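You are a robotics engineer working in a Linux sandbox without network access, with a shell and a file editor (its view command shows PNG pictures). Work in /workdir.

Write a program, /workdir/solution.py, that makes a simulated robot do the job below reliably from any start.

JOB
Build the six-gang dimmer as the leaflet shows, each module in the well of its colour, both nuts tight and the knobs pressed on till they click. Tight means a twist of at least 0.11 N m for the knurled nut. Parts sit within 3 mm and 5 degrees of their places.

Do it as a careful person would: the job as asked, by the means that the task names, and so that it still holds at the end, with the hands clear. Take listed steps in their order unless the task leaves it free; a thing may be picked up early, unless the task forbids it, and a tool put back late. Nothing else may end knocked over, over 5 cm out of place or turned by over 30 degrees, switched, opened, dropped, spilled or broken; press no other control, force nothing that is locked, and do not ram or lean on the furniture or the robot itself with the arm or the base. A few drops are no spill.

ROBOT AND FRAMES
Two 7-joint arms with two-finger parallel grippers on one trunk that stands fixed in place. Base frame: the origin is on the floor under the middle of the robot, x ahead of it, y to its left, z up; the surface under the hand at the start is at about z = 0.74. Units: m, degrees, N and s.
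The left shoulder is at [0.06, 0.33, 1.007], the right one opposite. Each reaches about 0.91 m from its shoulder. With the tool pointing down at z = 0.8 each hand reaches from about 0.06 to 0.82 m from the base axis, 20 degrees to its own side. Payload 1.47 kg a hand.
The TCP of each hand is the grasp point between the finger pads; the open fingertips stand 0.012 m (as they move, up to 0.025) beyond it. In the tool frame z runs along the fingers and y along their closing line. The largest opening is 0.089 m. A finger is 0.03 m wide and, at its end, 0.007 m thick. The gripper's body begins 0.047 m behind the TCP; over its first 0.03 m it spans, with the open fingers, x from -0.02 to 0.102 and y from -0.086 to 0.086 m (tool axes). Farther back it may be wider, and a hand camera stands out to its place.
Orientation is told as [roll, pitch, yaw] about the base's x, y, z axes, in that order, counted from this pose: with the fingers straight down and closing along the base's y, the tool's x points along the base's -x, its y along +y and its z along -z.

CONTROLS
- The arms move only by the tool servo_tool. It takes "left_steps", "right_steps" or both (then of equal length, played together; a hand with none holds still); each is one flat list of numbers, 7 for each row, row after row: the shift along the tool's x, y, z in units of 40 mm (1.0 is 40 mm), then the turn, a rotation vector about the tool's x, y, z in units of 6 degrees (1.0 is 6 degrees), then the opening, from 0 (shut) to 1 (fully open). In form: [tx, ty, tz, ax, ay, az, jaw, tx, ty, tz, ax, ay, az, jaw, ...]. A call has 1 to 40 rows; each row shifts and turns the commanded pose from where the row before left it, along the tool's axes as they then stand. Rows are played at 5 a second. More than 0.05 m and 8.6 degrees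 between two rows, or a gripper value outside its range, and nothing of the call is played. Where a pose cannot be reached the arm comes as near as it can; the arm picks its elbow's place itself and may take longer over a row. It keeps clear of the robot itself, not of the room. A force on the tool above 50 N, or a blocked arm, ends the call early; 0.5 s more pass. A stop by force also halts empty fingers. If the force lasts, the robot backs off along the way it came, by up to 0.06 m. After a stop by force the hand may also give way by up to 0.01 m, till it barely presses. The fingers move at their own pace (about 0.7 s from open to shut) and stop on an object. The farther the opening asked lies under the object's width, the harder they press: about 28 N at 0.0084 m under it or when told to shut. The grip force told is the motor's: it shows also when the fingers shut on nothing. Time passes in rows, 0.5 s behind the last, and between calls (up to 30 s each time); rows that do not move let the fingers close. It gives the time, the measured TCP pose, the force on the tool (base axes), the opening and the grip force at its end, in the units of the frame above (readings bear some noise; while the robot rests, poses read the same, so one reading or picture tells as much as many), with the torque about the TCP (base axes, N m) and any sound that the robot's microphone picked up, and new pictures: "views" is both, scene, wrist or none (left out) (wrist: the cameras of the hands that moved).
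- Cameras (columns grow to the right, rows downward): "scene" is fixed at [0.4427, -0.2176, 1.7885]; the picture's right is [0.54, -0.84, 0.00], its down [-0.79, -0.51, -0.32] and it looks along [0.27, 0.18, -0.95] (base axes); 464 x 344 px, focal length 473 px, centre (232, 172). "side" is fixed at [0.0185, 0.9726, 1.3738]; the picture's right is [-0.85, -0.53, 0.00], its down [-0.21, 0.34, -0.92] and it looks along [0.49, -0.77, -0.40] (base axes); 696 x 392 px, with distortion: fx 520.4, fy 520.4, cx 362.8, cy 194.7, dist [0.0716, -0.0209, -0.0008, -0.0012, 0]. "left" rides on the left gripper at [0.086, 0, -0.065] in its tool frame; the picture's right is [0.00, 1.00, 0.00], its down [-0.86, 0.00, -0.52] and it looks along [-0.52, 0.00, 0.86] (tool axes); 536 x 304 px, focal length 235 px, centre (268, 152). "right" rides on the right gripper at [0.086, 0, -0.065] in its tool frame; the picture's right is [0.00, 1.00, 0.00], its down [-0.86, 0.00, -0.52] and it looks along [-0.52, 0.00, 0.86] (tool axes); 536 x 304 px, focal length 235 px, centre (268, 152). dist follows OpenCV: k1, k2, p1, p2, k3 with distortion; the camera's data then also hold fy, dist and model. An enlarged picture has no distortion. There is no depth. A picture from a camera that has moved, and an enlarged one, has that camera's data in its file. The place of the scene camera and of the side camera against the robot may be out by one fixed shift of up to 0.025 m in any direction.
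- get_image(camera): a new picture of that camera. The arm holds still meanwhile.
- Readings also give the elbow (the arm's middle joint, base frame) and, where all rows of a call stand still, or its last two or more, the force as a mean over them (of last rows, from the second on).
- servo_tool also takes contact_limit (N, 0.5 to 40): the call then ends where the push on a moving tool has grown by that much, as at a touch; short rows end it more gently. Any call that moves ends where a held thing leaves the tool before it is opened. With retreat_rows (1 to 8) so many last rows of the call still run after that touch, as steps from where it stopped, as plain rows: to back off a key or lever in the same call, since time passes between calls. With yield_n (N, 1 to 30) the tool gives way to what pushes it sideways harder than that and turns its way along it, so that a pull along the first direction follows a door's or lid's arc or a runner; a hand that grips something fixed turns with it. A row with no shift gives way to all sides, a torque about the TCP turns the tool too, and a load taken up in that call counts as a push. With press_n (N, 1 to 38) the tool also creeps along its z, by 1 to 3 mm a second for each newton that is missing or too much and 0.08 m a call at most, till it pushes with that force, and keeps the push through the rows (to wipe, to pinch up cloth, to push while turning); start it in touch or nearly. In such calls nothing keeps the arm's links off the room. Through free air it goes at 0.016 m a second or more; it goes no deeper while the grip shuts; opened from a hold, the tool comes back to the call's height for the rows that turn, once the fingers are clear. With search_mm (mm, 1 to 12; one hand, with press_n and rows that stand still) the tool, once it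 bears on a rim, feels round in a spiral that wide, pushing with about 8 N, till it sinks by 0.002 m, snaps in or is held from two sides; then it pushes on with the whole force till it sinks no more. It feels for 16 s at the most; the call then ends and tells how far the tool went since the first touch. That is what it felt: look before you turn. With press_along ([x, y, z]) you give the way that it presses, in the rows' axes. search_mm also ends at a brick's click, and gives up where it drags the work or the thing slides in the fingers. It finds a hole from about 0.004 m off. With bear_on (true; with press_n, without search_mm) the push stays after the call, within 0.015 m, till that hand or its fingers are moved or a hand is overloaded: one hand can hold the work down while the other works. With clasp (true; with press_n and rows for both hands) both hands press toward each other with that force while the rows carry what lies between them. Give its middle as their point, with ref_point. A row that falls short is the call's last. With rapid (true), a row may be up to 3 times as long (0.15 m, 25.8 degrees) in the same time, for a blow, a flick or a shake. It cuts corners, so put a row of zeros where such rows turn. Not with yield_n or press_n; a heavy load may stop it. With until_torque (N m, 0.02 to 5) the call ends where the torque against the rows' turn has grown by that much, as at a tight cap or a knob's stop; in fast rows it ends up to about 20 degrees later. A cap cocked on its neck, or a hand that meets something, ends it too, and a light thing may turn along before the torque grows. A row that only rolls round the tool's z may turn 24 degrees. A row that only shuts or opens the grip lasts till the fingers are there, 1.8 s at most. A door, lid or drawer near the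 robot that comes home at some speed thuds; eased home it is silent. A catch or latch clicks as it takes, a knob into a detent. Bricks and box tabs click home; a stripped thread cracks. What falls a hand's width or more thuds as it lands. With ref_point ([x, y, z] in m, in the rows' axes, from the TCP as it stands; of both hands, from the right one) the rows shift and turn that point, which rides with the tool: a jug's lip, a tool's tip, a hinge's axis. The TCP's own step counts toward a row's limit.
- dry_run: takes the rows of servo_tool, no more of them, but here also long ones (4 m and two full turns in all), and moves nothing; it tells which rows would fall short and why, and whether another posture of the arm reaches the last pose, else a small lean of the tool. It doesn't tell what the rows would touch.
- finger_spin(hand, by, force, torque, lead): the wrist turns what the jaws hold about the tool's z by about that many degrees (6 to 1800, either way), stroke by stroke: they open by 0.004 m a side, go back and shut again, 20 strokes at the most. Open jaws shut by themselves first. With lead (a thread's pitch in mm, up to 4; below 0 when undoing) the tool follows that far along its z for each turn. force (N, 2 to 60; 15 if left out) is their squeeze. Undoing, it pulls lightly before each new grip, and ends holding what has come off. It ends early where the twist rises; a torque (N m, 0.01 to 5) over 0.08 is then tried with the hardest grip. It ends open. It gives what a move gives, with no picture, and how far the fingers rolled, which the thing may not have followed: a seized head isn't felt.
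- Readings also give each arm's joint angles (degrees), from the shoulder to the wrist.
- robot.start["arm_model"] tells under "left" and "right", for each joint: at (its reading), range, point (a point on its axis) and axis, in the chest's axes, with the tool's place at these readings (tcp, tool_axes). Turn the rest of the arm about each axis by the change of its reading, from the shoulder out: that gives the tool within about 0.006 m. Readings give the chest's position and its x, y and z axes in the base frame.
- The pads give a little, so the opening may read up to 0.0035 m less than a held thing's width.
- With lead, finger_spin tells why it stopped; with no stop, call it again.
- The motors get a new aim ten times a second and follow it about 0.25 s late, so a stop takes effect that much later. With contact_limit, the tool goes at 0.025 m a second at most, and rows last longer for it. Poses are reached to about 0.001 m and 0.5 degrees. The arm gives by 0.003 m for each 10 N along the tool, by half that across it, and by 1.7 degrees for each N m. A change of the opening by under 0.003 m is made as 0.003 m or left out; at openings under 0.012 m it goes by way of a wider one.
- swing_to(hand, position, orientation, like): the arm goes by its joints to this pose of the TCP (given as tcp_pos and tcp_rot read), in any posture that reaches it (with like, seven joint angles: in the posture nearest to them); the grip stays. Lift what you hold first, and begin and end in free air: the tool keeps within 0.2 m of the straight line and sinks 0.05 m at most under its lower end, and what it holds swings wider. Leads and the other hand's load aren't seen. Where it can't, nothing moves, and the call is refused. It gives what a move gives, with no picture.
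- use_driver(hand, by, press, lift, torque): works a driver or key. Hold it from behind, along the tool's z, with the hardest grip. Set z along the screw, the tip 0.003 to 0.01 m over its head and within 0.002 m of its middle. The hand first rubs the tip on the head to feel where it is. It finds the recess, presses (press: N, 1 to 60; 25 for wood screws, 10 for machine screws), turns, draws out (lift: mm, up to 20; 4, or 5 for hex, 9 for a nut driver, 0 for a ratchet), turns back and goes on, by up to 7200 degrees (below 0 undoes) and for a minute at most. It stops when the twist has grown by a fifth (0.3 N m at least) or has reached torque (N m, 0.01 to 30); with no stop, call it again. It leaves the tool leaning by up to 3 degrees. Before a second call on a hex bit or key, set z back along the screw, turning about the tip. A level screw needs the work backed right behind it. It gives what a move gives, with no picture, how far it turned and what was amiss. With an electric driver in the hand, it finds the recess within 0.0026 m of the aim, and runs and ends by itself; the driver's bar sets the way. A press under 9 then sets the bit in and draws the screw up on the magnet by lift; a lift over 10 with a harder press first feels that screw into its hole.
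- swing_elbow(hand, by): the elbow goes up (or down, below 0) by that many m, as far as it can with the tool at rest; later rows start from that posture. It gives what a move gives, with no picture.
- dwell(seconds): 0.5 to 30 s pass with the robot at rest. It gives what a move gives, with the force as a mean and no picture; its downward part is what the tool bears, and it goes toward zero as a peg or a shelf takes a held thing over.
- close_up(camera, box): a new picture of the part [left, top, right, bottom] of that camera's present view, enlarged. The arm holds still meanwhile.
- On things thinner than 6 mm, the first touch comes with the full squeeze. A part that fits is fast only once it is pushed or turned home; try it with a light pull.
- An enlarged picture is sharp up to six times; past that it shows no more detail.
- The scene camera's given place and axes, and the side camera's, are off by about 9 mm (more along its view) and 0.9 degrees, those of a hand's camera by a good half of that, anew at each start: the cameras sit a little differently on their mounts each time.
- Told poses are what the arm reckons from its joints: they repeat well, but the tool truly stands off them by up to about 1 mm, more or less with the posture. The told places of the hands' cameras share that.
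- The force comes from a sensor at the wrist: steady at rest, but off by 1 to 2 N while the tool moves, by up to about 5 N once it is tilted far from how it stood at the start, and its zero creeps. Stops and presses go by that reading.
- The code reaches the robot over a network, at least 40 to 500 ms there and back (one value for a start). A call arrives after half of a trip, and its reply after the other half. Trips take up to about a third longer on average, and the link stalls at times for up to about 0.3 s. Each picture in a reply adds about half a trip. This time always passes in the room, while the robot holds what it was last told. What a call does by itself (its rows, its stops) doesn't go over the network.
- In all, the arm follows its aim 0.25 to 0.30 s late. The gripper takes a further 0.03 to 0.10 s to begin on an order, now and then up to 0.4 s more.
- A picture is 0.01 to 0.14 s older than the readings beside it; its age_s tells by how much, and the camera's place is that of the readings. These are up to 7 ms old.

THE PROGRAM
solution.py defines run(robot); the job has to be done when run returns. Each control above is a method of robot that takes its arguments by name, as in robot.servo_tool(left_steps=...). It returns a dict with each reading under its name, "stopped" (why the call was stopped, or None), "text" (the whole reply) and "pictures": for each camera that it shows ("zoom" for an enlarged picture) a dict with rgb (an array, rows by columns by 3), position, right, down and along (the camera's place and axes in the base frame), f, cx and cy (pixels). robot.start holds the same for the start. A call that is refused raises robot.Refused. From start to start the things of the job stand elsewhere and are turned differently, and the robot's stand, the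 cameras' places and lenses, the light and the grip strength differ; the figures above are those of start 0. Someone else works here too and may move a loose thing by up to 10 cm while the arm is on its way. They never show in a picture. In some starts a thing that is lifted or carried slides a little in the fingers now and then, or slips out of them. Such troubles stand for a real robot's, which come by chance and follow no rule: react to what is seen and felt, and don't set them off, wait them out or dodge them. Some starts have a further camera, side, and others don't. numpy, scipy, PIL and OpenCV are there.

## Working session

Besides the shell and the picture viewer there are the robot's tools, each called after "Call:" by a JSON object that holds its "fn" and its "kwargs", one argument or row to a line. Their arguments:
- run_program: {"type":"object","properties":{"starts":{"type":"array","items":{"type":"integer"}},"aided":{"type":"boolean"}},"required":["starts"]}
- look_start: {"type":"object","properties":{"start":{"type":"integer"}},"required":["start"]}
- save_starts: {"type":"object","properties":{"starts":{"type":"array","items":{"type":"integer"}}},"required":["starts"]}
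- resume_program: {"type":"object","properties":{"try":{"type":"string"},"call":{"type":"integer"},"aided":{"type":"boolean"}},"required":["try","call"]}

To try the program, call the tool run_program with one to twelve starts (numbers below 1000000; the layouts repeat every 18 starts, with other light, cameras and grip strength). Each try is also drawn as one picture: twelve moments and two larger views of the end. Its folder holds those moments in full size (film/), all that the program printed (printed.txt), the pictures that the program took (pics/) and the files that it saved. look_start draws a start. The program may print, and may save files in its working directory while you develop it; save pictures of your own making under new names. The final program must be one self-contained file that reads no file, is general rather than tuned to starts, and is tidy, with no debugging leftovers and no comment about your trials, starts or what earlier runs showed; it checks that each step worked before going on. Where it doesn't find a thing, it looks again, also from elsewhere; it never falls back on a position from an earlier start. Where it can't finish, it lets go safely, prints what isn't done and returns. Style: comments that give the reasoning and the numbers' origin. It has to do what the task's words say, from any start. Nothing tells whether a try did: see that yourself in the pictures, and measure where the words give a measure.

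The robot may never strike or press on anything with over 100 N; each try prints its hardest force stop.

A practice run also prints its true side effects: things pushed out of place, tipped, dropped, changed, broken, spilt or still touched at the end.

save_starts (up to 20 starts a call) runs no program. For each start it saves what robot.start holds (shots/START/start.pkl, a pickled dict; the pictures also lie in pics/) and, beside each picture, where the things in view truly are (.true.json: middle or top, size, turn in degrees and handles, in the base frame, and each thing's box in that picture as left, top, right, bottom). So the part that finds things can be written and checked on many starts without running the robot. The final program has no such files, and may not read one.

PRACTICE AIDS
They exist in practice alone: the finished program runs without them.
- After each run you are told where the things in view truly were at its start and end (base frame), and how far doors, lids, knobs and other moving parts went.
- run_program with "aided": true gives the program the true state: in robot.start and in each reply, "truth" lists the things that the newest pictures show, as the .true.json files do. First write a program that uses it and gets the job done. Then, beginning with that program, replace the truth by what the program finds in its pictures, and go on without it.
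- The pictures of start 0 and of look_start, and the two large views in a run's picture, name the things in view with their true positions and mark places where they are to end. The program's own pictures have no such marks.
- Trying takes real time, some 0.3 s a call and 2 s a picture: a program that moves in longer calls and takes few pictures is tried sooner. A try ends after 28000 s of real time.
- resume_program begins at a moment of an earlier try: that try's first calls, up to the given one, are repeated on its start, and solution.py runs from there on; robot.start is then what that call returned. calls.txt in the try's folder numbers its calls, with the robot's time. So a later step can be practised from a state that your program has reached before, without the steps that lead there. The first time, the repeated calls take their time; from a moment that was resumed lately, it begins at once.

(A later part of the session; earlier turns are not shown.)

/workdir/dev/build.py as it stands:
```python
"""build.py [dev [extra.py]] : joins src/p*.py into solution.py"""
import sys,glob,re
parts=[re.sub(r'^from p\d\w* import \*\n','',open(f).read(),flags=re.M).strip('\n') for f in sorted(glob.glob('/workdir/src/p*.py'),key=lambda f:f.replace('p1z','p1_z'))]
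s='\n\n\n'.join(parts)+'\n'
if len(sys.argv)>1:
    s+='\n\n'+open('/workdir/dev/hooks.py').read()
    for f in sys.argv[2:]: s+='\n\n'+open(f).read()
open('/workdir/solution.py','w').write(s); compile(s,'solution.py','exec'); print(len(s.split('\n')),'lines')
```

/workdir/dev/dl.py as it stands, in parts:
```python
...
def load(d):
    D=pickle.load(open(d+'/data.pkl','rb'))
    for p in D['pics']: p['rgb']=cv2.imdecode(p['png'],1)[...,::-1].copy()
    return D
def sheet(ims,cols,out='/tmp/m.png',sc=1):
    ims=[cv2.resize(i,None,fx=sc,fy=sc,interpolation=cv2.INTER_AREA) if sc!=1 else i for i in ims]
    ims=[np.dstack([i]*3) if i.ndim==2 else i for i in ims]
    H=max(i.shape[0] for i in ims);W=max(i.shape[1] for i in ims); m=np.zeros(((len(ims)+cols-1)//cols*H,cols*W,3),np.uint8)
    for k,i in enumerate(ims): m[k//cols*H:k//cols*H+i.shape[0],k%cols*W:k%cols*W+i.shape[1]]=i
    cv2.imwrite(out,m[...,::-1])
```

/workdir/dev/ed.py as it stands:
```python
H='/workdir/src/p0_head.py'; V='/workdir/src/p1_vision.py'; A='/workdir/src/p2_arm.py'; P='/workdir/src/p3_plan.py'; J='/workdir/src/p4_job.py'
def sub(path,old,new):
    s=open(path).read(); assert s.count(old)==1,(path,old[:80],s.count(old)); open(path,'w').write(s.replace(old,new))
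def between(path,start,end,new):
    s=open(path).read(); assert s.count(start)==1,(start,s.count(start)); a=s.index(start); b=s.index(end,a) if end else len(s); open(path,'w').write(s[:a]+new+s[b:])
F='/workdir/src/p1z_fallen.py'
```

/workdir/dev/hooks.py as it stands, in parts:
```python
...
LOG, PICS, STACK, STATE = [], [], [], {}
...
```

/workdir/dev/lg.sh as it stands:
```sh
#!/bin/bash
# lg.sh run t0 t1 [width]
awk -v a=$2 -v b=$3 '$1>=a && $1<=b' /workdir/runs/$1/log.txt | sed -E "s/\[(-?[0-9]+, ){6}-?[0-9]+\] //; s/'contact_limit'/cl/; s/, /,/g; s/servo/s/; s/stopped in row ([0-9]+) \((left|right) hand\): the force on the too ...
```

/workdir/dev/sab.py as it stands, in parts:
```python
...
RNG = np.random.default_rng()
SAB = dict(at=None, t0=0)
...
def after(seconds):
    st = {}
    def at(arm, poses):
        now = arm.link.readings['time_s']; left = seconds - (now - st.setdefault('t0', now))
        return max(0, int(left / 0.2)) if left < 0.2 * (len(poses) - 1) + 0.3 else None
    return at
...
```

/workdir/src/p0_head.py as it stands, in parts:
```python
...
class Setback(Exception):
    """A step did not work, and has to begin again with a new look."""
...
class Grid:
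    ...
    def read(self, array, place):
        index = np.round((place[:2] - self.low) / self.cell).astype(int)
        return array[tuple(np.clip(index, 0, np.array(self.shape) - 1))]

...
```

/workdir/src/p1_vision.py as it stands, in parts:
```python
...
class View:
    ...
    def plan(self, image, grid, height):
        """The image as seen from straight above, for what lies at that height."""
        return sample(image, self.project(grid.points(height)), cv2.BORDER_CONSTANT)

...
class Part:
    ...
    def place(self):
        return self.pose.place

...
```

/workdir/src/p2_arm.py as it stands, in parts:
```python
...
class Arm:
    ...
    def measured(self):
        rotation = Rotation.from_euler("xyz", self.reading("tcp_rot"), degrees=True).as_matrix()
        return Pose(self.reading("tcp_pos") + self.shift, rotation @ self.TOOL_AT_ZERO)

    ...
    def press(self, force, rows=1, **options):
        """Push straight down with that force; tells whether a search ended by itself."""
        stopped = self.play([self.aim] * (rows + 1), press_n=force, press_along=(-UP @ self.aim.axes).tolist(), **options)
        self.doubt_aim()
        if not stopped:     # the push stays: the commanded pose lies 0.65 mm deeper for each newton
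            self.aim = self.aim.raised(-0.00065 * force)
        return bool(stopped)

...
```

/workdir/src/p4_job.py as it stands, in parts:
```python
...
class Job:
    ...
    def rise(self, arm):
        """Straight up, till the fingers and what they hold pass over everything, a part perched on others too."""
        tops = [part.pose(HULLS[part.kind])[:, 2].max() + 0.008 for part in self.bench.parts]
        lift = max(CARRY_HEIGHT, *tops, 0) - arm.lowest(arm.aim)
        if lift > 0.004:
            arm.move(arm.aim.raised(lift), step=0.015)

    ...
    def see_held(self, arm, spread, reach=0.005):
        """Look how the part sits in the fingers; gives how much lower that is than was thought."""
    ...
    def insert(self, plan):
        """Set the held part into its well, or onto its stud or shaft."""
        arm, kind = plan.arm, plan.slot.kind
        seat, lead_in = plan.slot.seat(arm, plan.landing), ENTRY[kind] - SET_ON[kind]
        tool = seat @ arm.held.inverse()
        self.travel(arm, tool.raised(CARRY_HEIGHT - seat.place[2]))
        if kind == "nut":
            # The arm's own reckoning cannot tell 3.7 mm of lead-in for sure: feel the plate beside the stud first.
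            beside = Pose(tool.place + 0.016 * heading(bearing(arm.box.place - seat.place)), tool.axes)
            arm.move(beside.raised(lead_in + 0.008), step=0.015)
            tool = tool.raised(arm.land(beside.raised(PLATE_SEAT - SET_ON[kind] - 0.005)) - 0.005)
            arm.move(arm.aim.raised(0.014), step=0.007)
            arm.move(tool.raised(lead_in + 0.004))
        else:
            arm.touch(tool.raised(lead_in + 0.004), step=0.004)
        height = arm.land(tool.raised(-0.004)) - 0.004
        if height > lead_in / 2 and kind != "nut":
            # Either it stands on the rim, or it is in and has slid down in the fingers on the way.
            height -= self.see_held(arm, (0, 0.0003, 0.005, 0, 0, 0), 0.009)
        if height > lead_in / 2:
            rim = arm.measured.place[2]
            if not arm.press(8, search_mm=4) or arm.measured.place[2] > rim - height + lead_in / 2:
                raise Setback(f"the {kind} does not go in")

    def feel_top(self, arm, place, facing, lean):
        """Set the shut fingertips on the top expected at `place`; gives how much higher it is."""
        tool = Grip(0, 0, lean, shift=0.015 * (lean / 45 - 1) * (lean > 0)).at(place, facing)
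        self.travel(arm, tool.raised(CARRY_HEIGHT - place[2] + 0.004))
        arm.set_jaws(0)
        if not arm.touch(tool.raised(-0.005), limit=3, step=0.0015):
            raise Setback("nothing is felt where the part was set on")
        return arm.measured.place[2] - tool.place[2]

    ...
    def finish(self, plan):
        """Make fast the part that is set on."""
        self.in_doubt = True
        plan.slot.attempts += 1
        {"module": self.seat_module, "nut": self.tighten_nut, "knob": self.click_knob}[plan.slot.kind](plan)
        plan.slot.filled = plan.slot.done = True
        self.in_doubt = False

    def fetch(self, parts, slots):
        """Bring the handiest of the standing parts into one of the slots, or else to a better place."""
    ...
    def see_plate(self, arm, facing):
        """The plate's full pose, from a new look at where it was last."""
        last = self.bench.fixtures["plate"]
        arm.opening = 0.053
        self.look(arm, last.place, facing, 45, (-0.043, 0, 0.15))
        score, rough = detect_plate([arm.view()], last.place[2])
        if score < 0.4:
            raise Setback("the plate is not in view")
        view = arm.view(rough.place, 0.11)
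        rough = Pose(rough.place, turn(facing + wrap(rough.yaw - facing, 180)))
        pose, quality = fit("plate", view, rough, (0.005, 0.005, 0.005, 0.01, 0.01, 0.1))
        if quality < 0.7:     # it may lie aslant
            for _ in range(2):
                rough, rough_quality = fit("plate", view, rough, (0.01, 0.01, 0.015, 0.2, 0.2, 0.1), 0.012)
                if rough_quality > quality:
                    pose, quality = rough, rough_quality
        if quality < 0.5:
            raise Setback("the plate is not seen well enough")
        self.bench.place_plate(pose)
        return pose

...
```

View /tmp/m.png

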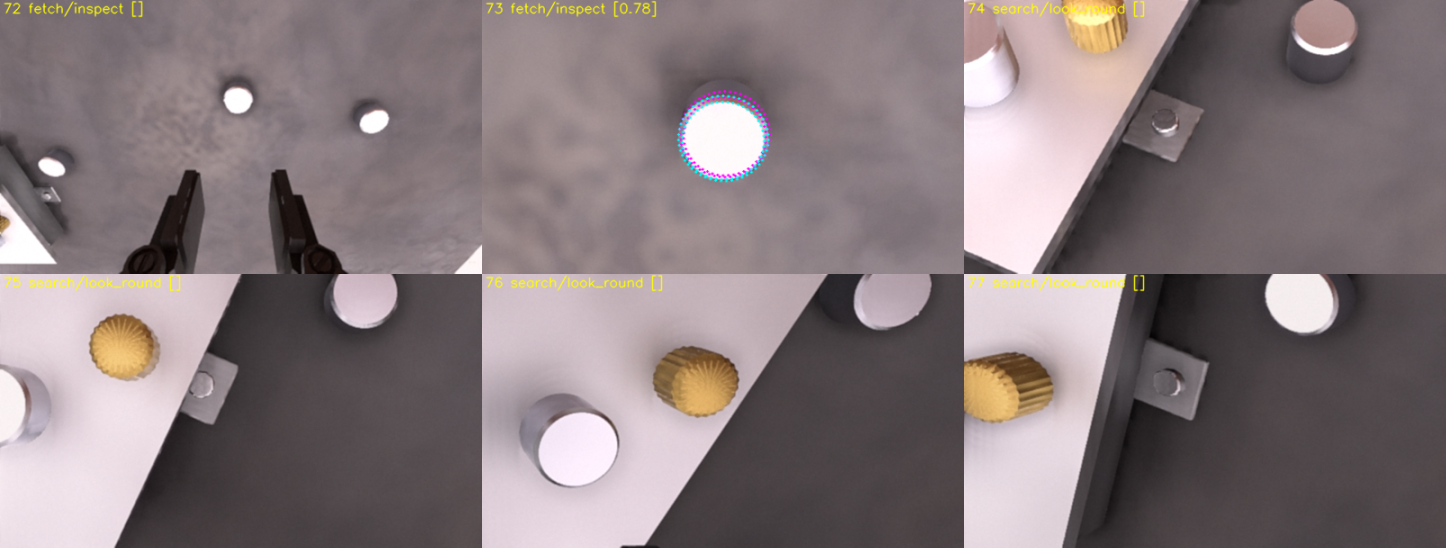

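```bash
cd /workdir/dev; python - <<'E'
from ed import *
between(J,"        if height > lead_in / 2 and kind != \"nut\":","    def feel_top",'''        for searched in (False, True):
            if height > lead_in / 2 and searched:
                rim = arm.measured.place[2]
                arm.press(8, search_mm=4)
                height -= rim - arm.measured.place[2]
            elif height <= lead_in / 2:
                return
            if kind != "nut":     # the hand's height misleads if the part has slid in the fingers, on the way or now
                height -= self.see_held(arm, (0, 0.0003, 0.005, 0, 0, 0), 0.009)
        if height > lead_in / 2:
            raise Setback(f"the {kind} does not go in")

''')
s=open(J).read(); a=s.index("        for searched in (False, True):"); b=s.index("    def feel_top")
s=s[:a]+'''        # The hand's height misleads if the part has slid in the fingers, on the way or under the push.
        sliding = (0, 0.0003, 0.005 * (kind != "nut"), 0, 0, 0)
        if height > lead_in / 2:
            height -= self.see_held(arm, sliding, 0.009)
        if height > lead_in / 2:      # it stands on the rim
            rim = arm.measured.place[2]
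            arm.press(8, search_mm=4)
            height -= rim - arm.measured.place[2] + self.see_held(arm, sliding, 0.009)
        if height > lead_in / 2:
            raise Setback(f"the {kind} does not go in")

'''+s[b:]
open(J,'w').write(s)
sub(J,'''        plan.slot.filled = plan.slot.done = True
        self.in_doubt = False
''','''        plan.slot.filled = plan.slot.done = True
        self.in_doubt = False
        self.rise(plan.arm)
''')
sub(J,'''                arm.press(8, search_mm=4)
            else:''','''                arm.press(8, search_mm=4)
                self.rise(arm)
            else:''')
sub(J,"        if quality < 0.7:     # it may lie aslant","        if quality < 0.6:     # it may lie aslant")
E
grep -h "FIT.*plate" ../runs/034*/log.txt | cut -c1-200
cat > sab2.py <<'E'
STATE['limit']=4200
DROPS=[0]
def arm_sab(T):
    SAB['at']=None
    if DROPS[0]<MAXDROPS and RNG.random()<PDROP:
        SAB['at']=after(RNG.uniform(0.5,T)); DROPS[0]+=1
MAXDROPS,PDROP=6,0.3
_take=Job.take
def take(self,plan):
    SAB['at']=None; _take(self,plan); arm_sab({'module':10,'nut':14,'knob':9}[plan.part.kind])
Job.take=take
_cp=Job.carry_plate
def cp(self,*a):
    arm_sab(11); _cp(self,*a)
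Job.carry_plate=cp
_rel=Job.release
def rel(self,*a,**k):
    if SAB['at']: SAB['at']=None; DROPS[0]-=1
    return _rel(self,*a,**k)
Job.release=rel
_tn=Job.tighten_nut
def tn(self,*a,**k):
    if SAB['at']: SAB['at']=None; DROPS[0]-=1
    return _tn(self,*a,**k)
Job.tighten_nut=tn
E
cd ..; python dev/build.py dev dev/sab.py dev/sab2.py; grep -h "SETBACK the part slipped" runs/02[0-9]*/log.txt runs/03*/log.txt | awk '{print $2}' | sort | uniq -c
```

```text
 380.8 fit_plate/see_plate FIT 59 plate q 1.00 [578.2, 204.3, 777.8] yaw -63.5 d [1.6, -0.6, -0.2] [-0.3, 0.0, 0.5]
 405.9 carry_plate/see_held FIT 60 plate q 0.89 [608.6, 20.3, 821.2] yaw -89.4 d [0.0, 0.0, 0.4] [0.0, 0.0, 0.1]
 421.8 fit_plate/see_plate FIT 62 plate q 0.70 [608.2, 20.1, 775.4] yaw -89.8 d [2.0, 0.1, -1.4] [-0.4, -0.3, -1.8]
 498.0 fit_plate/see_plate FIT 82 plate q 1.00 [528.4, 190.2, 777.5] yaw 105.1 d [0.1, -0.5, -0.5] [-0.1, 0.1, 1.1]
 522.4 carry_plate/see_held FIT 83 plate q 0.88 [660.4, -29.5, 820.9] yaw 90.7 d [-0.2, 0.6, 0.3] [0.0, -0.1, 0.5]
 537.1 fit_plate/see_plate FIT 85 plate q 0.67 [660.7, -29.4, 775.5] yaw 90.1 d [2.6, 1.4, -0.7] [0.0, -0.1, 2.1]
 537.1 fit_plate/see_plate FIT 85 plate q 0.67 [660.7, -29.4, 775.5] yaw 90.1 d [2.6, 1.4, -0.7] [0.0, -0.1, 2.1]
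 537.1 fit_plate/see_plate FIT 85 plate q 0.67 [660.7, -29.4, 775.5] yaw 90.1 d [0.0, -0.0, 0.0] [0.0, 0.0, 0.0]
 480.9 fit_plate/see_plate FIT 95 plate q 1.00 [503.1, 341.1, 778.4] yaw 65.4 d [-0.3, -1.4, 0.4] [0.1, -0.2, 1.4]
 496.2 carry_plate/see_held FIT 96 plate q 0.84 [612.5, 119.4, 822.0] yaw 90.4 d [-0.1, -0.4, -0.2] [0.1, -0.0, 0.1]
 504.8 fit_plate/see_plate FIT 98 plate q 0.71 [611.0, 119.4, 774.9] yaw 89.8 d [1.4, -0.9, -2.2] [0.1, -0.3, 1.8]
 509.7 fit_plate/see_plate FIT 83 plate q 0.97 [597.4, 353.7, 777.0] yaw 60.7 d [0.4, -1.4, -1.0] [-0.0, -0.2, 0.7]
 537.4 carry_plate/see_held FIT 84 plate q 0.75 [611.3, 120.3, 822.7] yaw -89.6 d [0.3, 0.3, 0.7] [0.1, 0.1, 0.3]
 548.8 fit_plate/see_plate FIT 86 plate q 0.69 [611.5, 120.8, 774.8] yaw -90.1 d [3.2, -0.4, -1.9] [0.2, -0.4, 1.9]
 548.8 fit_plate/see_plate FIT 86 plate q 0.69 [611.4, 120.8, 774.8] yaw -90.1 d [3.2, -0.4, -1.9] [0.2, -0.4, 1.9]
 548.8 fit_plate/see_plate FIT 86 plate q 0.69 [611.4, 120.8, 774.8] yaw -90.1 d [-0.0, 0.0, -0.0] [-0.0, -0.0, -0.0]
1895 lines
      1 fetch/insert
      1 handle/insert
     10 insert
     29 insert/travel
      5 travel/rise
```

Call:
{"fn": "run_program", "kwargs": {
  "starts": [261,251,241,272,246,232,274,216]
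}}

```text
start 261: the program ran to its end; ended at 1992 s after 874 calls; force stops 0; side effects: none; picture: runs/035_start261/film.png
truly, at the start (base frame, m): dimmer module middle [0.48, -0.245, 0.762], turned -128.0 degrees; dimmer module middle [0.798, -0.212, 0.762], turned 77.0 degrees; dimmer module middle [0.527, -0.171, 0.762], turned -31.0 degrees; dimmer module middle [0.484, -0.081, 0.762], turned 165.0 degrees; dimmer module middle [0.669, -0.398, 0.762], turned -24.0 degrees; dimmer module middle [0.741, -0.12, 0.762], turned -176.0 degrees; faceplate middle [0.576, 0.319, 0.775], turned -112.0 degrees; knurled nut middle [0.7, -0.06, 0.747], turned 6.0 degrees; knurled nut middle [0.566, 0.206, 0.747], turned 17.0 degrees; dimmer knob middle [0.81, -0.008, 0.748], turned -163.0 degrees; dimmer knob middle [0.617, -0.389, 0.748], turned 71.0 degrees; dimmer knob middle [0.643, -0.118, 0.748], turned 111.0 degrees; dimmer knob middle [0.687, 0.286, 0.748], turned 45.0 degrees; dimmer knob middle [0.758, 0.441, 0.748], turned -75.0 degrees; dimmer knob middle [0.782, 0.392, 0.748], turned 44.0 degrees; plate rest middle [0.576, 0.319, 0.758], turned -112.0 degrees
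truly, at the end (base frame, m): dimmer module middle [0.64, -0.016, 0.766], turned -90.0 degrees; dimmer module middle [0.64, 0.02, 0.766], turned 90.0 degrees; dimmer module middle [0.58, -0.016, 0.766], turned -90.0 degrees; dimmer module middle [0.64, 0.056, 0.766], turned 90.0 degrees; dimmer module middle [0.58, 0.02, 0.766], turned 90.0 degrees; dimmer module middle [0.58, 0.056, 0.766], turned -90.0 degrees; faceplate middle [0.61, 0.02, 0.773], turned -90.0 degrees; knurled nut middle [0.61, 0.081, 0.783], turned 95.0 degrees; knurled nut middle [0.61, -0.041, 0.783], turned -126.0 degrees; dimmer knob middle [0.64, 0.056, 0.786], turned -96.0 degrees; dimmer knob middle [0.58, 0.056, 0.786], turned 161.0 degrees; dimmer knob middle [0.58, 0.02, 0.786], turned -175.0 degrees; dimmer knob middle [0.58, -0.016, 0.786], turned -46.0 degrees; dimmer knob middle [0.64, 0.02, 0.786], turned 180.0 degrees; dimmer knob middle [0.64, -0.016, 0.786], turned -46.0 degrees; plate rest middle [0.576, 0.319, 0.758], turned -112.0 degrees
257 s: the part slipped out of the fingers (sabotage)
365 s: no module stands at [ 0.48 -0.24]
444 s: the part slipped out of the fingers (sabotage)
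791 s: the part slipped out of the fingers (sabotage)
899 s: the right hand does not get to [ 0.646 -0.074  0.874]
904 s: the right hand does not get to [0.548 0.248 0.914]
909 s: the right hand does not get to [0.55  0.223 0.99 ]
914 s: the right hand does not get to [0.548 0.221 1.006]
919 s: the right hand does not get to [0.545 0.218 1.03 ]
923 s: the right hand does not get to [0.542 0.216 1.044]
928 s: the right hand does not get to [0.539 0.215 1.052]
932 s: the right hand does not get to [0.537 0.212 1.064]
937 s: the right hand does not get to [0.536 0.211 1.071]
1593 s: the part slipped out of the fingers (sabotage)
1850 s: the part slipped out of the fingers (sabotage)
The dimmer is built.
t=1991 cpu=183 pics=269

start 251: the program did not end by itself; ended at 342 s after 183 calls; force stops 0; side effects: none; picture: runs/035_start251/film.png
truly, at the start (base frame, m): dimmer module middle [0.463, -0.185, 0.762], turned 79.0 degrees; dimmer module middle [0.647, -0.282, 0.762], turned 146.0 degrees; dimmer module middle [0.842, -0.079, 0.762], turned 116.0 degrees; dimmer module middle [0.583, -0.359, 0.762], turned 112.0 degrees; dimmer module middle [0.446, 0.149, 0.762], turned -29.0 degrees; dimmer module middle [0.444, 0.024, 0.762], turned -29.0 degrees; faceplate middle [0.596, 0.353, 0.775], turned -119.0 degrees; knurled nut middle [0.452, 0.234, 0.747], turned 119.0 degrees; knurled nut middle [0.739, 0.129, 0.747], turned -172.0 degrees; dimmer knob middle [0.637, -0.218, 0.748], turned 2.0 degrees; dimmer knob middle [0.693, -0.03, 0.748], turned -117.0 degrees; dimmer knob middle [0.53, -0.144, 0.748], turned 8.0 degrees; dimmer knob middle [0.818, 0.039, 0.748], turned 159.0 degrees; dimmer knob middle [0.756, 0.226, 0.748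], turned -133.0 degrees; dimmer knob middle [0.712, 0.415, 0.748], turned -160.0 degrees; plate rest middle [0.596, 0.353, 0.758], turned -119.0 degrees
truly, at the end (base frame, m): dimmer module middle [0.463, -0.185, 0.762], turned 79.0 degrees; dimmer module middle [0.647, -0.282, 0.762], turned 146.0 degrees; dimmer module middle [0.842, -0.079, 0.762], turned 116.0 degrees; dimmer module middle [0.583, -0.359, 0.762], turned 112.0 degrees; dimmer module middle [0.581, 0.101, 0.766], turned -70.0 degrees; dimmer module middle [0.444, 0.024, 0.762], turned -29.0 degrees; faceplate middle [0.596, 0.353, 0.775], turned -119.0 degrees; knurled nut middle [0.452, 0.234, 0.747], turned 119.0 degrees; knurled nut middle [0.739, 0.129, 0.747], turned -172.0 degrees; dimmer knob middle [0.637, -0.218, 0.748], turned 2.0 degrees; dimmer knob middle [0.693, -0.03, 0.748], turned -117.0 degrees; dimmer knob middle [0.53, -0.144, 0.748], turned 8.0 degrees; dimmer knob middle [0.818, 0.039, 0.748], turned 159.0 degrees; dimmer knob middle [0.756, 0.226, 0.748], turned -133.0 degrees; dimmer knob middle [0.712, 0.415, 0.748], turned -160.0 degrees; plate rest middle [0.596, 0.353, 0.758], turned -119.0 degrees
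134 s: the part slipped out of the fingers (sabotage)

start 241: the program ran to its end; ended at 1174 s after 433 calls; force stops 0; side effects: none; picture: runs/035_start241/film.png
truly, at the start (base frame, m): dimmer module middle [0.671, -0.038, 0.762], turned 154.0 degrees; dimmer module middle [0.728, -0.248, 0.762], turned -168.0 degrees; dimmer module middle [0.738, -0.178, 0.762], turned -152.0 degrees; dimmer module middle [0.434, -0.262, 0.762], turned 156.0 degrees; dimmer module middle [0.734, 0.09, 0.762], turned 41.0 degrees; dimmer module middle [0.731, 0.166, 0.762], turned -78.0 degrees; faceplate middle [0.671, 0.363, 0.775], turned -79.0 degrees; knurled nut middle [0.489, -0.252, 0.747], turned -125.0 degrees; knurled nut middle [0.747, -0.001, 0.747], turned -17.0 degrees; dimmer knob middle [0.501, -0.179, 0.748], turned 129.0 degrees; dimmer knob middle [0.445, 0.028, 0.748], turned -81.0 degrees; dimmer knob middle [0.661, -0.136, 0.748], turned 13.0 degrees; dimmer knob middle [0.882, 0.422, 0.748], turned -68.0 degrees; dimmer knob middle [0.415, 0.151, 0.748], turned 136.0 degrees; dimmer knob middle [0.673, 0.476, 0.748], turned 174.0 degrees
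truly, at the end (base frame, m): dimmer module middle [0.58, 0.156, 0.766], turned -90.0 degrees; dimmer module middle [0.58, 0.12, 0.766], turned -90.0 degrees; dimmer module middle [0.64, 0.155, 0.766], turned -90.0 degrees; dimmer module middle [0.58, 0.084, 0.766], turned -90.0 degrees; dimmer module middle [0.64, 0.12, 0.766], turned -90.0 degrees; dimmer module middle [0.64, 0.084, 0.766], turned -90.0 degrees; faceplate middle [0.61, 0.119, 0.773], turned -90.0 degrees; knurled nut middle [0.61, 0.059, 0.783], turned -69.0 degrees; knurled nut middle [0.61, 0.181, 0.783], turned -90.0 degrees; dimmer knob middle [0.64, 0.084, 0.786], turned 83.0 degrees; dimmer knob middle [0.58, 0.12, 0.786], turned -126.0 degrees; dimmer knob middle [0.58, 0.156, 0.786], turned 87.0 degrees; dimmer knob middle [0.64, 0.155, 0.786], turned -165.0 degrees; dimmer knob middle [0.58, 0.084, 0.786], turned 76.0 degrees; dimmer knob middle [0.64, 0.12, 0.786], turned 69.0 degrees; plate rest middle [0.671, 0.363, 0.758], turned -79.0 degrees
135 s: the fingers did not find the module
The dimmer is built.
t=1174 cpu=66 pics=99

start 272: the program ran to its end; ended at 2984 s after 1352 calls; force stops 0; side effects: none; picture: runs/035_start272/film.png
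truly, at the start (base frame, m): dimmer module middle [0.463, -0.088, 0.762], turned -123.0 degrees; dimmer module middle [0.684, -0.334, 0.762], turned -167.0 degrees; dimmer module middle [0.758, -0.25, 0.762], turned -60.0 degrees; dimmer module middle [0.618, 0.038, 0.762], turned 62.0 degrees; dimmer module middle [0.554, 0.007, 0.762], turned -20.0 degrees; dimmer module middle [0.912, -0.525, 0.762], turned -158.0 degrees; faceplate middle [0.692, 0.184, 0.775], turned -108.0 degrees; knurled nut middle [0.624, -0.196, 0.747], turned 76.0 degrees; knurled nut middle [0.805, -0.055, 0.747], turned 78.0 degrees; dimmer knob middle [0.733, -0.434, 0.748], turned -132.0 degrees; dimmer knob middle [0.532, -0.329, 0.748], turned -11.0 degrees; dimmer knob middle [0.513, -0.379, 0.748], turned -46.0 degrees; dimmer knob middle [0.76, -0.167, 0.748], turned 0.0 degrees; dimmer knob middle [0.796, -0.004, 0.748], turned -149.0 degrees; dimmer knob middle [0.529, 0.172, 0.748], turned 12.0 degrees
truly, at the end (base frame, m): dimmer module middle [0.63, -0.044, 0.766], turned -90.0 degrees; dimmer module middle [0.69, -0.08, 0.766], turned -90.0 degrees; dimmer module middle [0.69, -0.044, 0.766], turned 90.0 degrees; dimmer module middle [0.63, -0.115, 0.766], turned 90.0 degrees; dimmer module middle [0.63, -0.08, 0.766], turned 90.0 degrees; dimmer module middle [0.69, -0.115, 0.766], turned 90.0 degrees; faceplate middle [0.66, -0.08, 0.773], turned -90.0 degrees; knurled nut middle [0.66, -0.019, 0.783], turned 69.0 degrees; knurled nut middle [0.66, -0.141, 0.783], turned 121.0 degrees; dimmer knob middle [0.69, -0.08, 0.786], turned -26.0 degrees; dimmer knob middle [0.63, -0.044, 0.786], turned 79.0 degrees; dimmer knob middle [0.63, -0.115, 0.786], turned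 44.0 degrees; dimmer knob middle [0.69, -0.115, 0.786], turned 70.0 degrees; dimmer knob middle [0.69, -0.044, 0.786], turned -88.0 degrees; dimmer knob middle [0.63, -0.08, 0.786], turned 57.0 degrees
148 s: the part slipped out of the fingers (sabotage)
233 s: the fingers did not find the module
357 s: the part slipped out of the fingers (sabotage)
776 s: the part slipped out of the fingers (sabotage)
969 s: no part that is needed can be taken
1054 s: no part that is needed can be taken
1146 s: no part that is needed can be taken
1240 s: no part that is needed can be taken
1452 s: the part slipped out of the fingers (sabotage)
1574 s: the left hand does not get to [0.721 0.416 0.864]
1781 s: the part slipped out of the fingers (sabotage)
1843 s: the plate is not seen well enough
1895 s: the plate is not seen well enough
1960 s: the plate is not seen well enough
2021 s: the plate is not seen well enough
2073 s: the plate is not seen well enough
2128 s: the plate is not seen well enough
2221 s: the part slipped out of the fingers (sabotage)
The dimmer is built.
t=2984 cpu=400 pics=474

start 246: the program ran to its end; ended at 1985 s after 882 calls; force stops 0; side effects: none; picture: runs/035_start246/film.png
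truly, at the start (base frame, m): dimmer module middle [0.513, -0.053, 0.762], turned 95.0 degrees; dimmer module middle [0.581, -0.339, 0.762], turned 16.0 degrees; dimmer module middle [0.63, -0.168, 0.762], turned 159.0 degrees; dimmer module middle [0.823, -0.183, 0.762], turned 178.0 degrees; dimmer module middle [0.633, -0.451, 0.762], turned 88.0 degrees; dimmer module middle [0.804, -0.086, 0.762], turned -134.0 degrees; faceplate middle [0.546, 0.191, 0.775], turned -78.0 degrees; knurled nut middle [0.76, -0.457, 0.747], turned -147.0 degrees; knurled nut middle [0.544, -0.097, 0.747], turned -147.0 degrees; dimmer knob middle [0.543, 0.044, 0.748], turned 104.0 degrees; dimmer knob middle [0.735, -0.193, 0.748], turned -87.0 degrees; dimmer knob middle [0.528, -0.381, 0.748], turned -6.0 degrees; dimmer knob middle [0.668, 0.134, 0.748], turned -104.0 degrees; dimmer knob middle [0.798, 0.206, 0.748], turned -58.0 degrees; dimmer knob middle [0.756, 0.154, 0.748], turned -139.0 degrees; plate rest middle [0.546, 0.191, 0.758], turned -78.0 degrees
truly, at the end (base frame, m): dimmer module middle [0.63, 0.006, 0.766], turned 90.0 degrees; dimmer module middle [0.63, -0.03, 0.766], turned 90.0 degrees; dimmer module middle [0.63, -0.065, 0.766], turned -90.0 degrees; dimmer module middle [0.69, 0.006, 0.766], turned -90.0 degrees; dimmer module middle [0.69, -0.029, 0.766], turned 90.0 degrees; dimmer module middle [0.69, -0.065, 0.766], turned -90.0 degrees; faceplate middle [0.66, -0.029, 0.773], turned -90.0 degrees; knurled nut middle [0.66, 0.031, 0.783], turned -57.0 degrees; knurled nut middle [0.66, -0.091, 0.783], turned -101.0 degrees; dimmer knob middle [0.63, -0.065, 0.786], turned 179.0 degrees; dimmer knob middle [0.63, 0.006, 0.786], turned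 -12.0 degrees; dimmer knob middle [0.63, -0.03, 0.786], turned -2.0 degrees; dimmer knob middle [0.69, 0.006, 0.786], turned -44.0 degrees; dimmer knob middle [0.69, -0.065, 0.786], turned -133.0 degrees; dimmer knob middle [0.69, -0.029, 0.786], turned 146.0 degrees; plate rest middle [0.546, 0.191, 0.758], turned -78.0 degrees
194 s: the part slipped out of the fingers (sabotage)
340 s: the part slipped out of the fingers (sabotage)
525 s: the part slipped out of the fingers (sabotage)
754 s: the part slipped out of the fingers (sabotage)
976 s: the part slipped out of the fingers (sabotage)
1074 s: the part slipped out of the fingers (sabotage)
1642 s: the part slipped out of the fingers
The dimmer is built.
t=1985 cpu=197 pics=305

start 232: the program ran to its end; ended at 1928 s after 705 calls; force stops 0; side effects: none; picture: runs/035_start232/film.png
truly, at the start (base frame, m): dimmer module middle [0.732, -0.16, 0.762], turned -107.0 degrees; dimmer module middle [0.527, -0.574, 0.762], turned -110.0 degrees; dimmer module middle [0.771, -0.316, 0.762], turned -108.0 degrees; dimmer module middle [0.824, -0.259, 0.762], turned -5.0 degrees; dimmer module middle [0.625, -0.398, 0.762], turned -159.0 degrees; dimmer module middle [0.67, -0.283, 0.762], turned 171.0 degrees; faceplate middle [0.668, 0.171, 0.775], turned -115.0 degrees; knurled nut middle [0.62, -0.214, 0.747], turned 97.0 degrees; knurled nut middle [0.631, -0.452, 0.747], turned 109.0 degrees; dimmer knob middle [0.765, -0.059, 0.748], turned 130.0 degrees; dimmer knob middle [0.483, -0.296, 0.748], turned -89.0 degrees; dimmer knob middle [0.723, -0.538, 0.748], turned -59.0 degrees; dimmer knob middle [0.538, -0.197, 0.748], turned -162.0 degrees; dimmer knob middle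 [0.742, 0.023, 0.748], turned -73.0 degrees; dimmer knob middle [0.462, 0.012, 0.748], turned 91.0 degrees; plate rest middle [0.668, 0.171, 0.758], turned -115.0 degrees
truly, at the end (base frame, m): dimmer module middle [0.64, -0.115, 0.766], turned -90.0 degrees; dimmer module middle [0.64, -0.079, 0.766], turned 90.0 degrees; dimmer module middle [0.58, -0.116, 0.766], turned -90.0 degrees; dimmer module middle [0.64, -0.044, 0.766], turned 90.0 degrees; dimmer module middle [0.58, -0.08, 0.766], turned -90.0 degrees; dimmer module middle [0.58, -0.044, 0.766], turned -90.0 degrees; faceplate middle [0.61, -0.08, 0.773], turned -90.0 degrees; knurled nut middle [0.61, -0.141, 0.783], turned -127.0 degrees; knurled nut middle [0.61, -0.019, 0.783], turned -167.0 degrees; dimmer knob middle [0.64, -0.079, 0.786], turned -155.0 degrees; dimmer knob middle [0.64, -0.044, 0.786], turned 1.0 degrees; dimmer knob middle [0.58, -0.044, 0.786], turned 47.0 degrees; dimmer knob middle [0.58, -0.116, 0.786], turned -162.0 degrees; dimmer knob middle [0.64, -0.115, 0.786], turned -147.0 degrees; dimmer knob middle [0.58, -0.08, 0.786], turned 137.0 degrees; plate rest middle [0.668, 0.171, 0.758], turned -115.0 degrees
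273 s: the part slipped out of the fingers
387 s: the part slipped out of the fingers (sabotage)
612 s: the part slipped out of the fingers (sabotage)
754 s: the part slipped out of the fingers
1214 s: the part slipped out of the fingers (sabotage)
1665 s: the part slipped out of the fingers (sabotage)
The dimmer is built.
t=1928 cpu=116 pics=227

start 274: the program ran to its end; ended at 2011 s after 878 calls; force stops 0; side effects: none; picture: runs/035_start274/film.png
truly, at the start (base frame, m): dimmer module middle [0.711, -0.242, 0.762], turned -157.0 degrees; dimmer module middle [0.58, -0.437, 0.762], turned -175.0 degrees; dimmer module middle [0.729, -0.037, 0.762], turned -116.0 degrees; dimmer module middle [0.817, -0.161, 0.762], turned 109.0 degrees; dimmer module middle [0.745, -0.11, 0.762], turned 126.0 degrees; dimmer module middle [0.443, 0.03, 0.762], turned 84.0 degrees; faceplate middle [0.581, 0.278, 0.775], turned -55.0 degrees; knurled nut middle [0.732, 0.072, 0.747], turned -14.0 degrees; knurled nut middle [0.454, -0.096, 0.747], turned 12.0 degrees; dimmer knob middle [0.795, 0.116, 0.748], turned 47.0 degrees; dimmer knob middle [0.682, -0.185, 0.748], turned 160.0 degrees; dimmer knob middle [0.712, 0.119, 0.748], turned -59.0 degrees; dimmer knob middle [0.53, 0.131, 0.748], turned -83.0 degrees; dimmer knob middle [0.497, 0.079, 0.748], turned 4.0 degrees; dimmer knob middle [0.709, 0.253, 0.748], turned 121.0 degrees; plate rest middle [0.581, 0.278, 0.758], turned -55.0 degrees
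truly, at the end (base frame, m): dimmer module middle [0.58, 0.056, 0.766], turned -90.0 degrees; dimmer module middle [0.58, 0.02, 0.766], turned -90.0 degrees; dimmer module middle [0.64, 0.056, 0.766], turned -90.0 degrees; dimmer module middle [0.58, -0.015, 0.766], turned -90.0 degrees; dimmer module middle [0.64, 0.021, 0.766], turned -90.0 degrees; dimmer module middle [0.64, -0.015, 0.766], turned 90.0 degrees; faceplate middle [0.611, 0.02, 0.773], turned -90.0 degrees; knurled nut middle [0.61, -0.041, 0.783], turned -98.0 degrees; knurled nut middle [0.61, 0.081, 0.783], turned 52.0 degrees; dimmer knob middle [0.64, 0.056, 0.786], turned -28.0 degrees; dimmer knob middle [0.58, 0.056, 0.786], turned -122.0 degrees; dimmer knob middle [0.64, -0.015, 0.786], turned -164.0 degrees; dimmer knob middle [0.64, 0.021, 0.786], turned -113.0 degrees; dimmer knob middle [0.58, 0.02, 0.786], turned -71.0 degrees; dimmer knob middle [0.58, -0.015, 0.786], turned 31.0 degrees; plate rest middle [0.581, 0.278, 0.758], turned -55.0 degrees
189 s: the part slipped out of the fingers (sabotage)
414 s: the module does not go in
562 s: the part slipped out of the fingers (sabotage)
680 s: the part slipped out of the fingers (sabotage)
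908 s: the part slipped out of the fingers (sabotage)
1147 s: the part slipped out of the fingers (sabotage)
1845 s: the part slipped out of the fingers (sabotage)
The dimmer is built.
t=2011 cpu=194 pics=302

start 216: the program ran to its end; ended at 1462 s after 619 calls; force stops 0; side effects: none; picture: runs/035_start216/film.png
truly, at the start (base frame, m): dimmer module middle [0.696, -0.157, 0.762], turned -91.0 degrees; dimmer module middle [0.746, -0.217, 0.762], turned 164.0 degrees; dimmer module middle [0.762, -0.135, 0.762], turned -15.0 degrees; dimmer module middle [0.652, -0.234, 0.762], turned 109.0 degrees; dimmer module middle [0.711, -0.409, 0.762], turned -151.0 degrees; dimmer module middle [0.499, 0.111, 0.762], turned 8.0 degrees; faceplate middle [0.71, 0.166, 0.775], turned -115.0 degrees; knurled nut middle [0.582, -0.107, 0.747], turned -75.0 degrees; knurled nut middle [0.457, 0.05, 0.747], turned 106.0 degrees; dimmer knob middle [0.591, -0.269, 0.748], turned -36.0 degrees; dimmer knob middle [0.793, 0.038, 0.748], turned -28.0 degrees; dimmer knob middle [0.5, -0.156, 0.748], turned 20.0 degrees; dimmer knob middle [0.721, 0.291, 0.748], turned -48.0 degrees; dimmer knob middle [0.815, 0.353, 0.748], turned 112.0 degrees; dimmer knob middle [0.551, 0.213, 0.748], turned 53.0 degrees
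truly, at the end (base frame, m): dimmer module middle [0.58, 0.056, 0.766], turned -90.0 degrees; dimmer module middle [0.64, 0.02, 0.766], turned -90.0 degrees; dimmer module middle [0.64, 0.055, 0.766], turned 90.0 degrees; dimmer module middle [0.58, -0.016, 0.766], turned -90.0 degrees; dimmer module middle [0.58, 0.02, 0.766], turned -90.0 degrees; dimmer module middle [0.64, -0.016, 0.766], turned -90.0 degrees; faceplate middle [0.61, 0.019, 0.773], turned -90.0 degrees; knurled nut middle [0.61, -0.041, 0.783], turned -64.0 degrees; knurled nut middle [0.61, 0.081, 0.783], turned 119.0 degrees; dimmer knob middle [0.58, 0.056, 0.786], turned 54.0 degrees; dimmer knob middle [0.64, 0.055, 0.786], turned -102.0 degrees; dimmer knob middle [0.58, 0.02, 0.786], turned 95.0 degrees; dimmer knob middle [0.64, -0.016, 0.786], turned -139.0 degrees; dimmer knob middle [0.64, 0.02, 0.786], turned 22.0 degrees; dimmer knob middle [0.58, -0.016, 0.786], turned -23.0 degrees
190 s: the part slipped out of the fingers (sabotage)
400 s: the part slipped out of the fingers (sabotage)
1220 s: the part slipped out of the fingers (sabotage)
1335 s: the part slipped out of the fingers (sabotage)
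The dimmer is built.
t=1462 cpu=118 pics=196
```

```bash
cd /workdir; ls -la runs/035_start251 | head -20; cat runs/035_start251/printed.txt | tail; tail -22 runs/035_start251/calls.txt; ls runs/035_start251/pics | tail -12; free -m; nproc
```

```text
total 1616
drwxr-xr-x  4 agent agent    4096 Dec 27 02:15 .
drwxr-xr-x 83 agent agent    4096 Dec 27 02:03 ..
-rw-r--r--  1 agent agent    3873 Jan  1  1970 calls.txt
drwxr-xr-x  2 agent agent    4096 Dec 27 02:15 film
-rw-r--r--  1 agent agent 1523901 Jan  1  1970 film.png
drwxr-xr-x  2 agent agent    4096 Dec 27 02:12 pics
-rw-r--r--  1 agent agent      54 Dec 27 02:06 printed.txt
-rw-r--r--  1 agent agent   98493 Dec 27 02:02 solution.py
134 s: the part slipped out of the fingers (sabotage)
162 294.4 s servo_tool
163 294.5 s close_up
164 304.4 s servo_tool
165 304.5 s close_up
166 306.6 s servo_tool
167 306.7 s close_up
168 308.8 s servo_tool
169 309.0 s close_up
170 310.8 s servo_tool
171 315.0 s swing_to
172 317.8 s servo_tool
173 317.9 s close_up
174 326.5 s servo_tool
175 326.8 s close_up
176 329.4 s servo_tool
177 329.6 s close_up
178 331.7 s servo_tool
179 331.8 s close_up
180 333.8 s servo_tool
181 338.0 s swing_to
182 341.7 s servo_tool
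183 341.8 s close_up
199_zoom.json
199_zoom.png
204_zoom.json
204_zoom.png
206_zoom.json
206_zoom.png
209_zoom.json
209_zoom.png
211_zoom.json
211_zoom.png
215_zoom.json
215_zoom.png
               total        used        free      shared  buff/cache   available
Mem:            3984         255        3798          13         109        3729
Swap:              0           0           0
2
```

```bash
cd /workdir; grep -E "SETBACK|SABOT|RECOUNT|LOCATE|PLAN" runs/035_start261/log.txt | awk '$1>780 && $1<1000' | cut -c1-200; dev/lg.sh 035_start261 880 905 330;  awk '$1>885 && $1<945' runs/035_start261/log.txt | cut -c1-420 | head -12
```

```text
 790.7 set_down/travel SABOTAGE [681.3, -200.1, 835.2]
 790.7 set_down/travel SETBACK the part slipped out of the fingers (sabotage)
 840.7 take_stock RECOUNT 143 [('nut', None)] [('k', 620.0, 414.0), ('k', 590.0, 424.0), ('k', 538.0, 442.0), ('k', 962.0, 262.0), ('n', 719.0, -147.0)]
 856.7 search LOCATE 155 nut None 0.94 [718.3, -147.1, 746.7] tilt 180 near [719.0, -147.0, 748.0] 1875
 856.7 rescue PLAN right ('nut', None, [718.3, -147.1, 746.7], 180) lean -30>45 w 0.018 0.03 facing -81 cost 15.3 clear 38.1 None None cpu 0.5
 898.7 look/travel SETBACK the right hand does not get to [ 0.646 -0.074  0.874]
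 899.9 fit_plate PLAN right None lean 45>45 w 0.051 0.063 facing 68 cost 0.7 clear 34.3 None 0 cpu 0.0
 904.5 look/travel SETBACK the right hand does not get to [0.548 0.248 0.914]
 909.1 travel/park SETBACK the right hand does not get to [0.55  0.223 0.99 ]
 913.9 travel/park SETBACK the right hand does not get to [0.548 0.221 1.006]
 918.8 travel/park SETBACK the right hand does not get to [0.545 0.218 1.03 ]
 923.0 travel/park SETBACK the right hand does not get to [0.542 0.216 1.044]
 927.8 travel/park SETBACK the right hand does not get to [0.539 0.215 1.052]
 932.1 travel/park SETBACK the right hand does not get to [0.537 0.212 1.064]
 936.9 travel/park SETBACK the right hand does not get to [0.536 0.211 1.071]
 981.7 take_stock RECOUNT 161 [('nut', None)] [('k', 814.0, 660.0), ('k', 366.0, 660.0), ('k', 950.0, 322.0), ('k', 906.0, 660.0), ('n', 677.0, -207.0)]
 884.0 rescue/set_down #424 r s 18 {cl: 4.0} [658.9,-203.1,776.0] [0.2,45.0,-167.9] F [0.6,-0.1,0.0] w 17.6 
 886.1 rescue/set_down #425 r s 7 {cl: 3} [659.0,-203.5,768.5] [0.2,45.0,-167.9] F [0.3,-0.3,0.8] w 17.6 ["TOUCH 7
 887.5 set_down/release #426 r s 2 [659.0,-203.5,768.5] [0.2,45.0,-167.9] F [0.2,-0.3,0.7] w 29.6 
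 889.8 release/rise #427 r s 8 [658.9,-203.7,835.4] [0.2,45.0,-167.9] F [0.5,0.0,0.5] w 29.6 
 892.0 look/travel #428 r s 7 [528.6,-230.3,851.3] [0.2,44.9,-167.9] F [0.4,-0.1,0.0] w 88.8 
 894.5 look/travel #430 r s 6 [640.9,-206.5,859.4] [0.0,31.1,-168.3] F [0.3,0.3,0.3] w 88.8 
 896.8 look/travel #432 r s 7 [643.7,-85.0,872.6] [0.1,16.0,-168.3] F [-0.1,0.2,0.2] w 88.8 ['right hand out of reach,approached as far as the arm can: row 4 (row 4: joint 7 at its end (1 is at the shoulder); short by 0.012 m and 2.0 degrees)']
 897.7 look/travel #433 r s 4 [643.3,-84.0,872.9] [0.0,16.1,-168.4] F [0.1,0.3,0.1] w 88.8 ['right hand out of reach,approached as far as the arm can: row 1 (row 1: joint 7 at its end (1 is at the shoulder); short by 0.011 m and 2.0 degrees)']
 898.7 look/travel #434 r s 4 [642.6,-83.8,872.9] [0.0,16.0,-168.4] F [0.4,-0.2,0.3] w 88.8 ['right hand out of reach,approached as far as the arm can: row 1 (row 1: joint 7 at its end (1 is at the shoulder); short by 0.01 m and 2.0 degrees)']
 898.7 look/travel SETBACK the right hand does not get to [ 0.646 -0.074 0.874]
 899.9 let_go/release #435 r s 2 [642.7,-83.9,873.0] [0.0,16.0,-168.4] F [0.5,0.0,0.4] w 88.8 
 899.9 fit_plate PLAN right None lean 45>45 w 0.051 0.063 facing 68 cost 0.7 clear 34.3 None 0 cpu 0.0
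 902.5 look/travel #436 r s 12 [553.3,219.6,910.9] [-0.2,42.6,-116.7] F [-0.2,0.0,0.8] w 52.8 ['right hand out of reach,approached as far as the arm can: row 9 (row 9: the arm is stretched; short by 0.03 m and 5.0 degrees)']
 903.5 look/travel #437 r s 4 [552.1,221.4,911.0] [-0.2,42.9,-116.3] F [0.1,0.1,0.9] w 52.8 ['right hand out of reach,approached as far as the arm can: row 1 (row 1: the arm is stretched; short by 0.028 m and 5.0 degrees)']
 904.5 look/travel #438 r s 4 [550.3,223.1,910.7] [-0.2,43.0,-115.8] F [-0.1,-0.1,0.8] w 52.8 ['right hand out of reach,approached as far as the arm can: row 1 (row 1: the arm is stretched; short by 0.026 m and 4.0 degrees)']
 904.5 look/travel SETBACK the right hand does not get to [0.548 0.248 0.914]
 886.1 rescue/set_down #425 r servo 7 {'contact_limit': 3} [659.0, -203.5, 768.5] [0.2, 45.0, -167.9] F [0.3, -0.3, 0.8] w 17.6 [50, 56, -53, 120, -43, -42, 66] ["stopped in row 7 (right hand): the force on the tool changed by as much as was asked; the commanded pose now lies on the row's line, as far along as the tool got"]
 887.5 set_down/release #426 r servo 2  [659.0, -203.5, 768.5] [0.2, 45.0, -167.9] F [0.2, -0.3, 0.7] w 29.6 [50, 56, -53, 120, -43, -42, 66] 
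 889.8 release/rise #427 r servo 8  [658.9, -203.7, 835.4] [0.2, 45.0, -167.9] F [0.5, 0.0, 0.5] w 29.6 [50, 42, -55, 121, -56, -35, 70] 
 892.0 look/travel #428 r servo 7  [528.6, -230.3, 851.3] [0.2, 44.9, -167.9] F [0.4, -0.1, 0.0] w 88.8 [76, 34, -78, 152, -46, -44, 55] 
 894.5 look/travel #430 r servo 6  [640.9, -206.5, 859.4] [0.0, 31.1, -168.3] F [0.3, 0.3, 0.3] w 88.8 [48, 44, -60, 98, -109, -41, 125] 
 896.8 look/travel #432 r servo 7  [643.7, -85.0, 872.6] [0.1, 16.0, -168.3] F [-0.1, 0.2, 0.2] w 88.8 [35, 78, -87, 27, -97, -83, 176] ['right hand out of reach, approached as far as the arm can: row 4 (row 4: joint 7 at its end (1 is at the shoulder); short by 0.012 m and 2.0 degrees)']
 897.7 look/travel #433 r servo 4  [643.3, -84.0, 872.9] [0.0, 16.1, -168.4] F [0.1, 0.3, 0.1] w 88.8 [35, 78, -87, 27, -97, -83, 176] ['right hand out of reach, approached as far as the arm can: row 1 (row 1: joint 7 at its end (1 is at the shoulder); short by 0.011 m and 2.0 degrees)']
 898.7 look/travel #434 r servo 4  [642.6, -83.8, 872.9] [0.0, 16.0, -168.4] F [0.4, -0.2, 0.3] w 88.8 [35, 78, -87, 27, -97, -83, 176] ['right hand out of reach, approached as far as the arm can: row 1 (row 1: joint 7 at its end (1 is at the shoulder); short by 0.01 m and 2.0 degrees)']
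 898.7 look/travel SETBACK the right hand does not get to [ 0.646 -0.074  0.874]
 899.9 let_go/release #435 r servo 2  [642.7, -83.9, 873.0] [0.0, 16.0, -168.4] F [0.5, 0.0, 0.4] w 88.8 [35, 78, -87, 27, -97, -83, 176] 
 899.9 fit_plate PARTS [('k', 614.0, -392.0), ('k', 808.0, -10.0), ('k', 780.0, 392.0), ('k', 756.0, 440.0), ('k', 686.0, 286.0), ('k', 642.0, -120.0), ('n', 566.0, 203.0)]
 899.9 fit_plate PLAN right None lean 45>45 w 0.051 0.063 facing 68 cost 0.7 clear 34.3 None 0 cpu 0.0
```

```bash
cd /workdir; ls -la --time-style=full-iso runs/035_start251/pics | tail -9; cat runs/035_start251/pics/215_zoom.json; for n in 204 206 209 211 215; do python -c "
import json;d=json.load(open('runs/035_start251/pics/${n}_zoom.json'));print(d['f'],d['position'])"; done; cd dev; python - <<'E'
from off import *
ims=[cv2.imread('/workdir/runs/035_start251/pics/%d_zoom.png'%n)[...,::-1] for n in (199,204,206,209,211,215)]
sheet(ims,3,sc=0.9)
E
```

```text
-rw-r--r-- 1 agent agent 166846 1970-01-01 00:00:00.000000000 +0000 204_zoom.png
-rw-r--r-- 1 agent agent    203 1970-01-01 00:00:00.000000000 +0000 206_zoom.json
-rw-r--r-- 1 agent agent 206834 1970-01-01 00:00:00.000000000 +0000 206_zoom.png
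-rw-r--r-- 1 agent agent    194 1970-01-01 00:00:00.000000000 +0000 209_zoom.json
-rw-r--r-- 1 agent agent 208725 1970-01-01 00:00:00.000000000 +0000 209_zoom.png
-rw-r--r-- 1 agent agent    198 1970-01-01 00:00:00.000000000 +0000 211_zoom.json
-rw-r--r-- 1 agent agent 206890 1970-01-01 00:00:00.000000000 +0000 211_zoom.png
-rw-r--r-- 1 agent agent    202 1970-01-01 00:00:00.000000000 +0000 215_zoom.json
-rw-r--r-- 1 agent agent 218142 1970-01-01 00:00:00.000000000 +0000 215_zoom.png
{"position": [0.6195, -0.0224, 0.9697], "right": [-0.3563, -0.9344, 0.0015], "down": [-0.8945, 0.3415, 0.2888], "along": [-0.2703, 0.1016, -0.9574], "f": 242.5, "cx": 276.2, "cy": 152.5, "age_s": 0.039}656.3 [0.5385, 0.1726, 0.9482]
261.1 [0.4925, 0.1648, 0.9701]
235.3 [0.61, 0.12, 0.9693]
243.3 [0.7128, 0.2205, 0.9705]
242.5 [0.6195, -0.0224, 0.9697]
```

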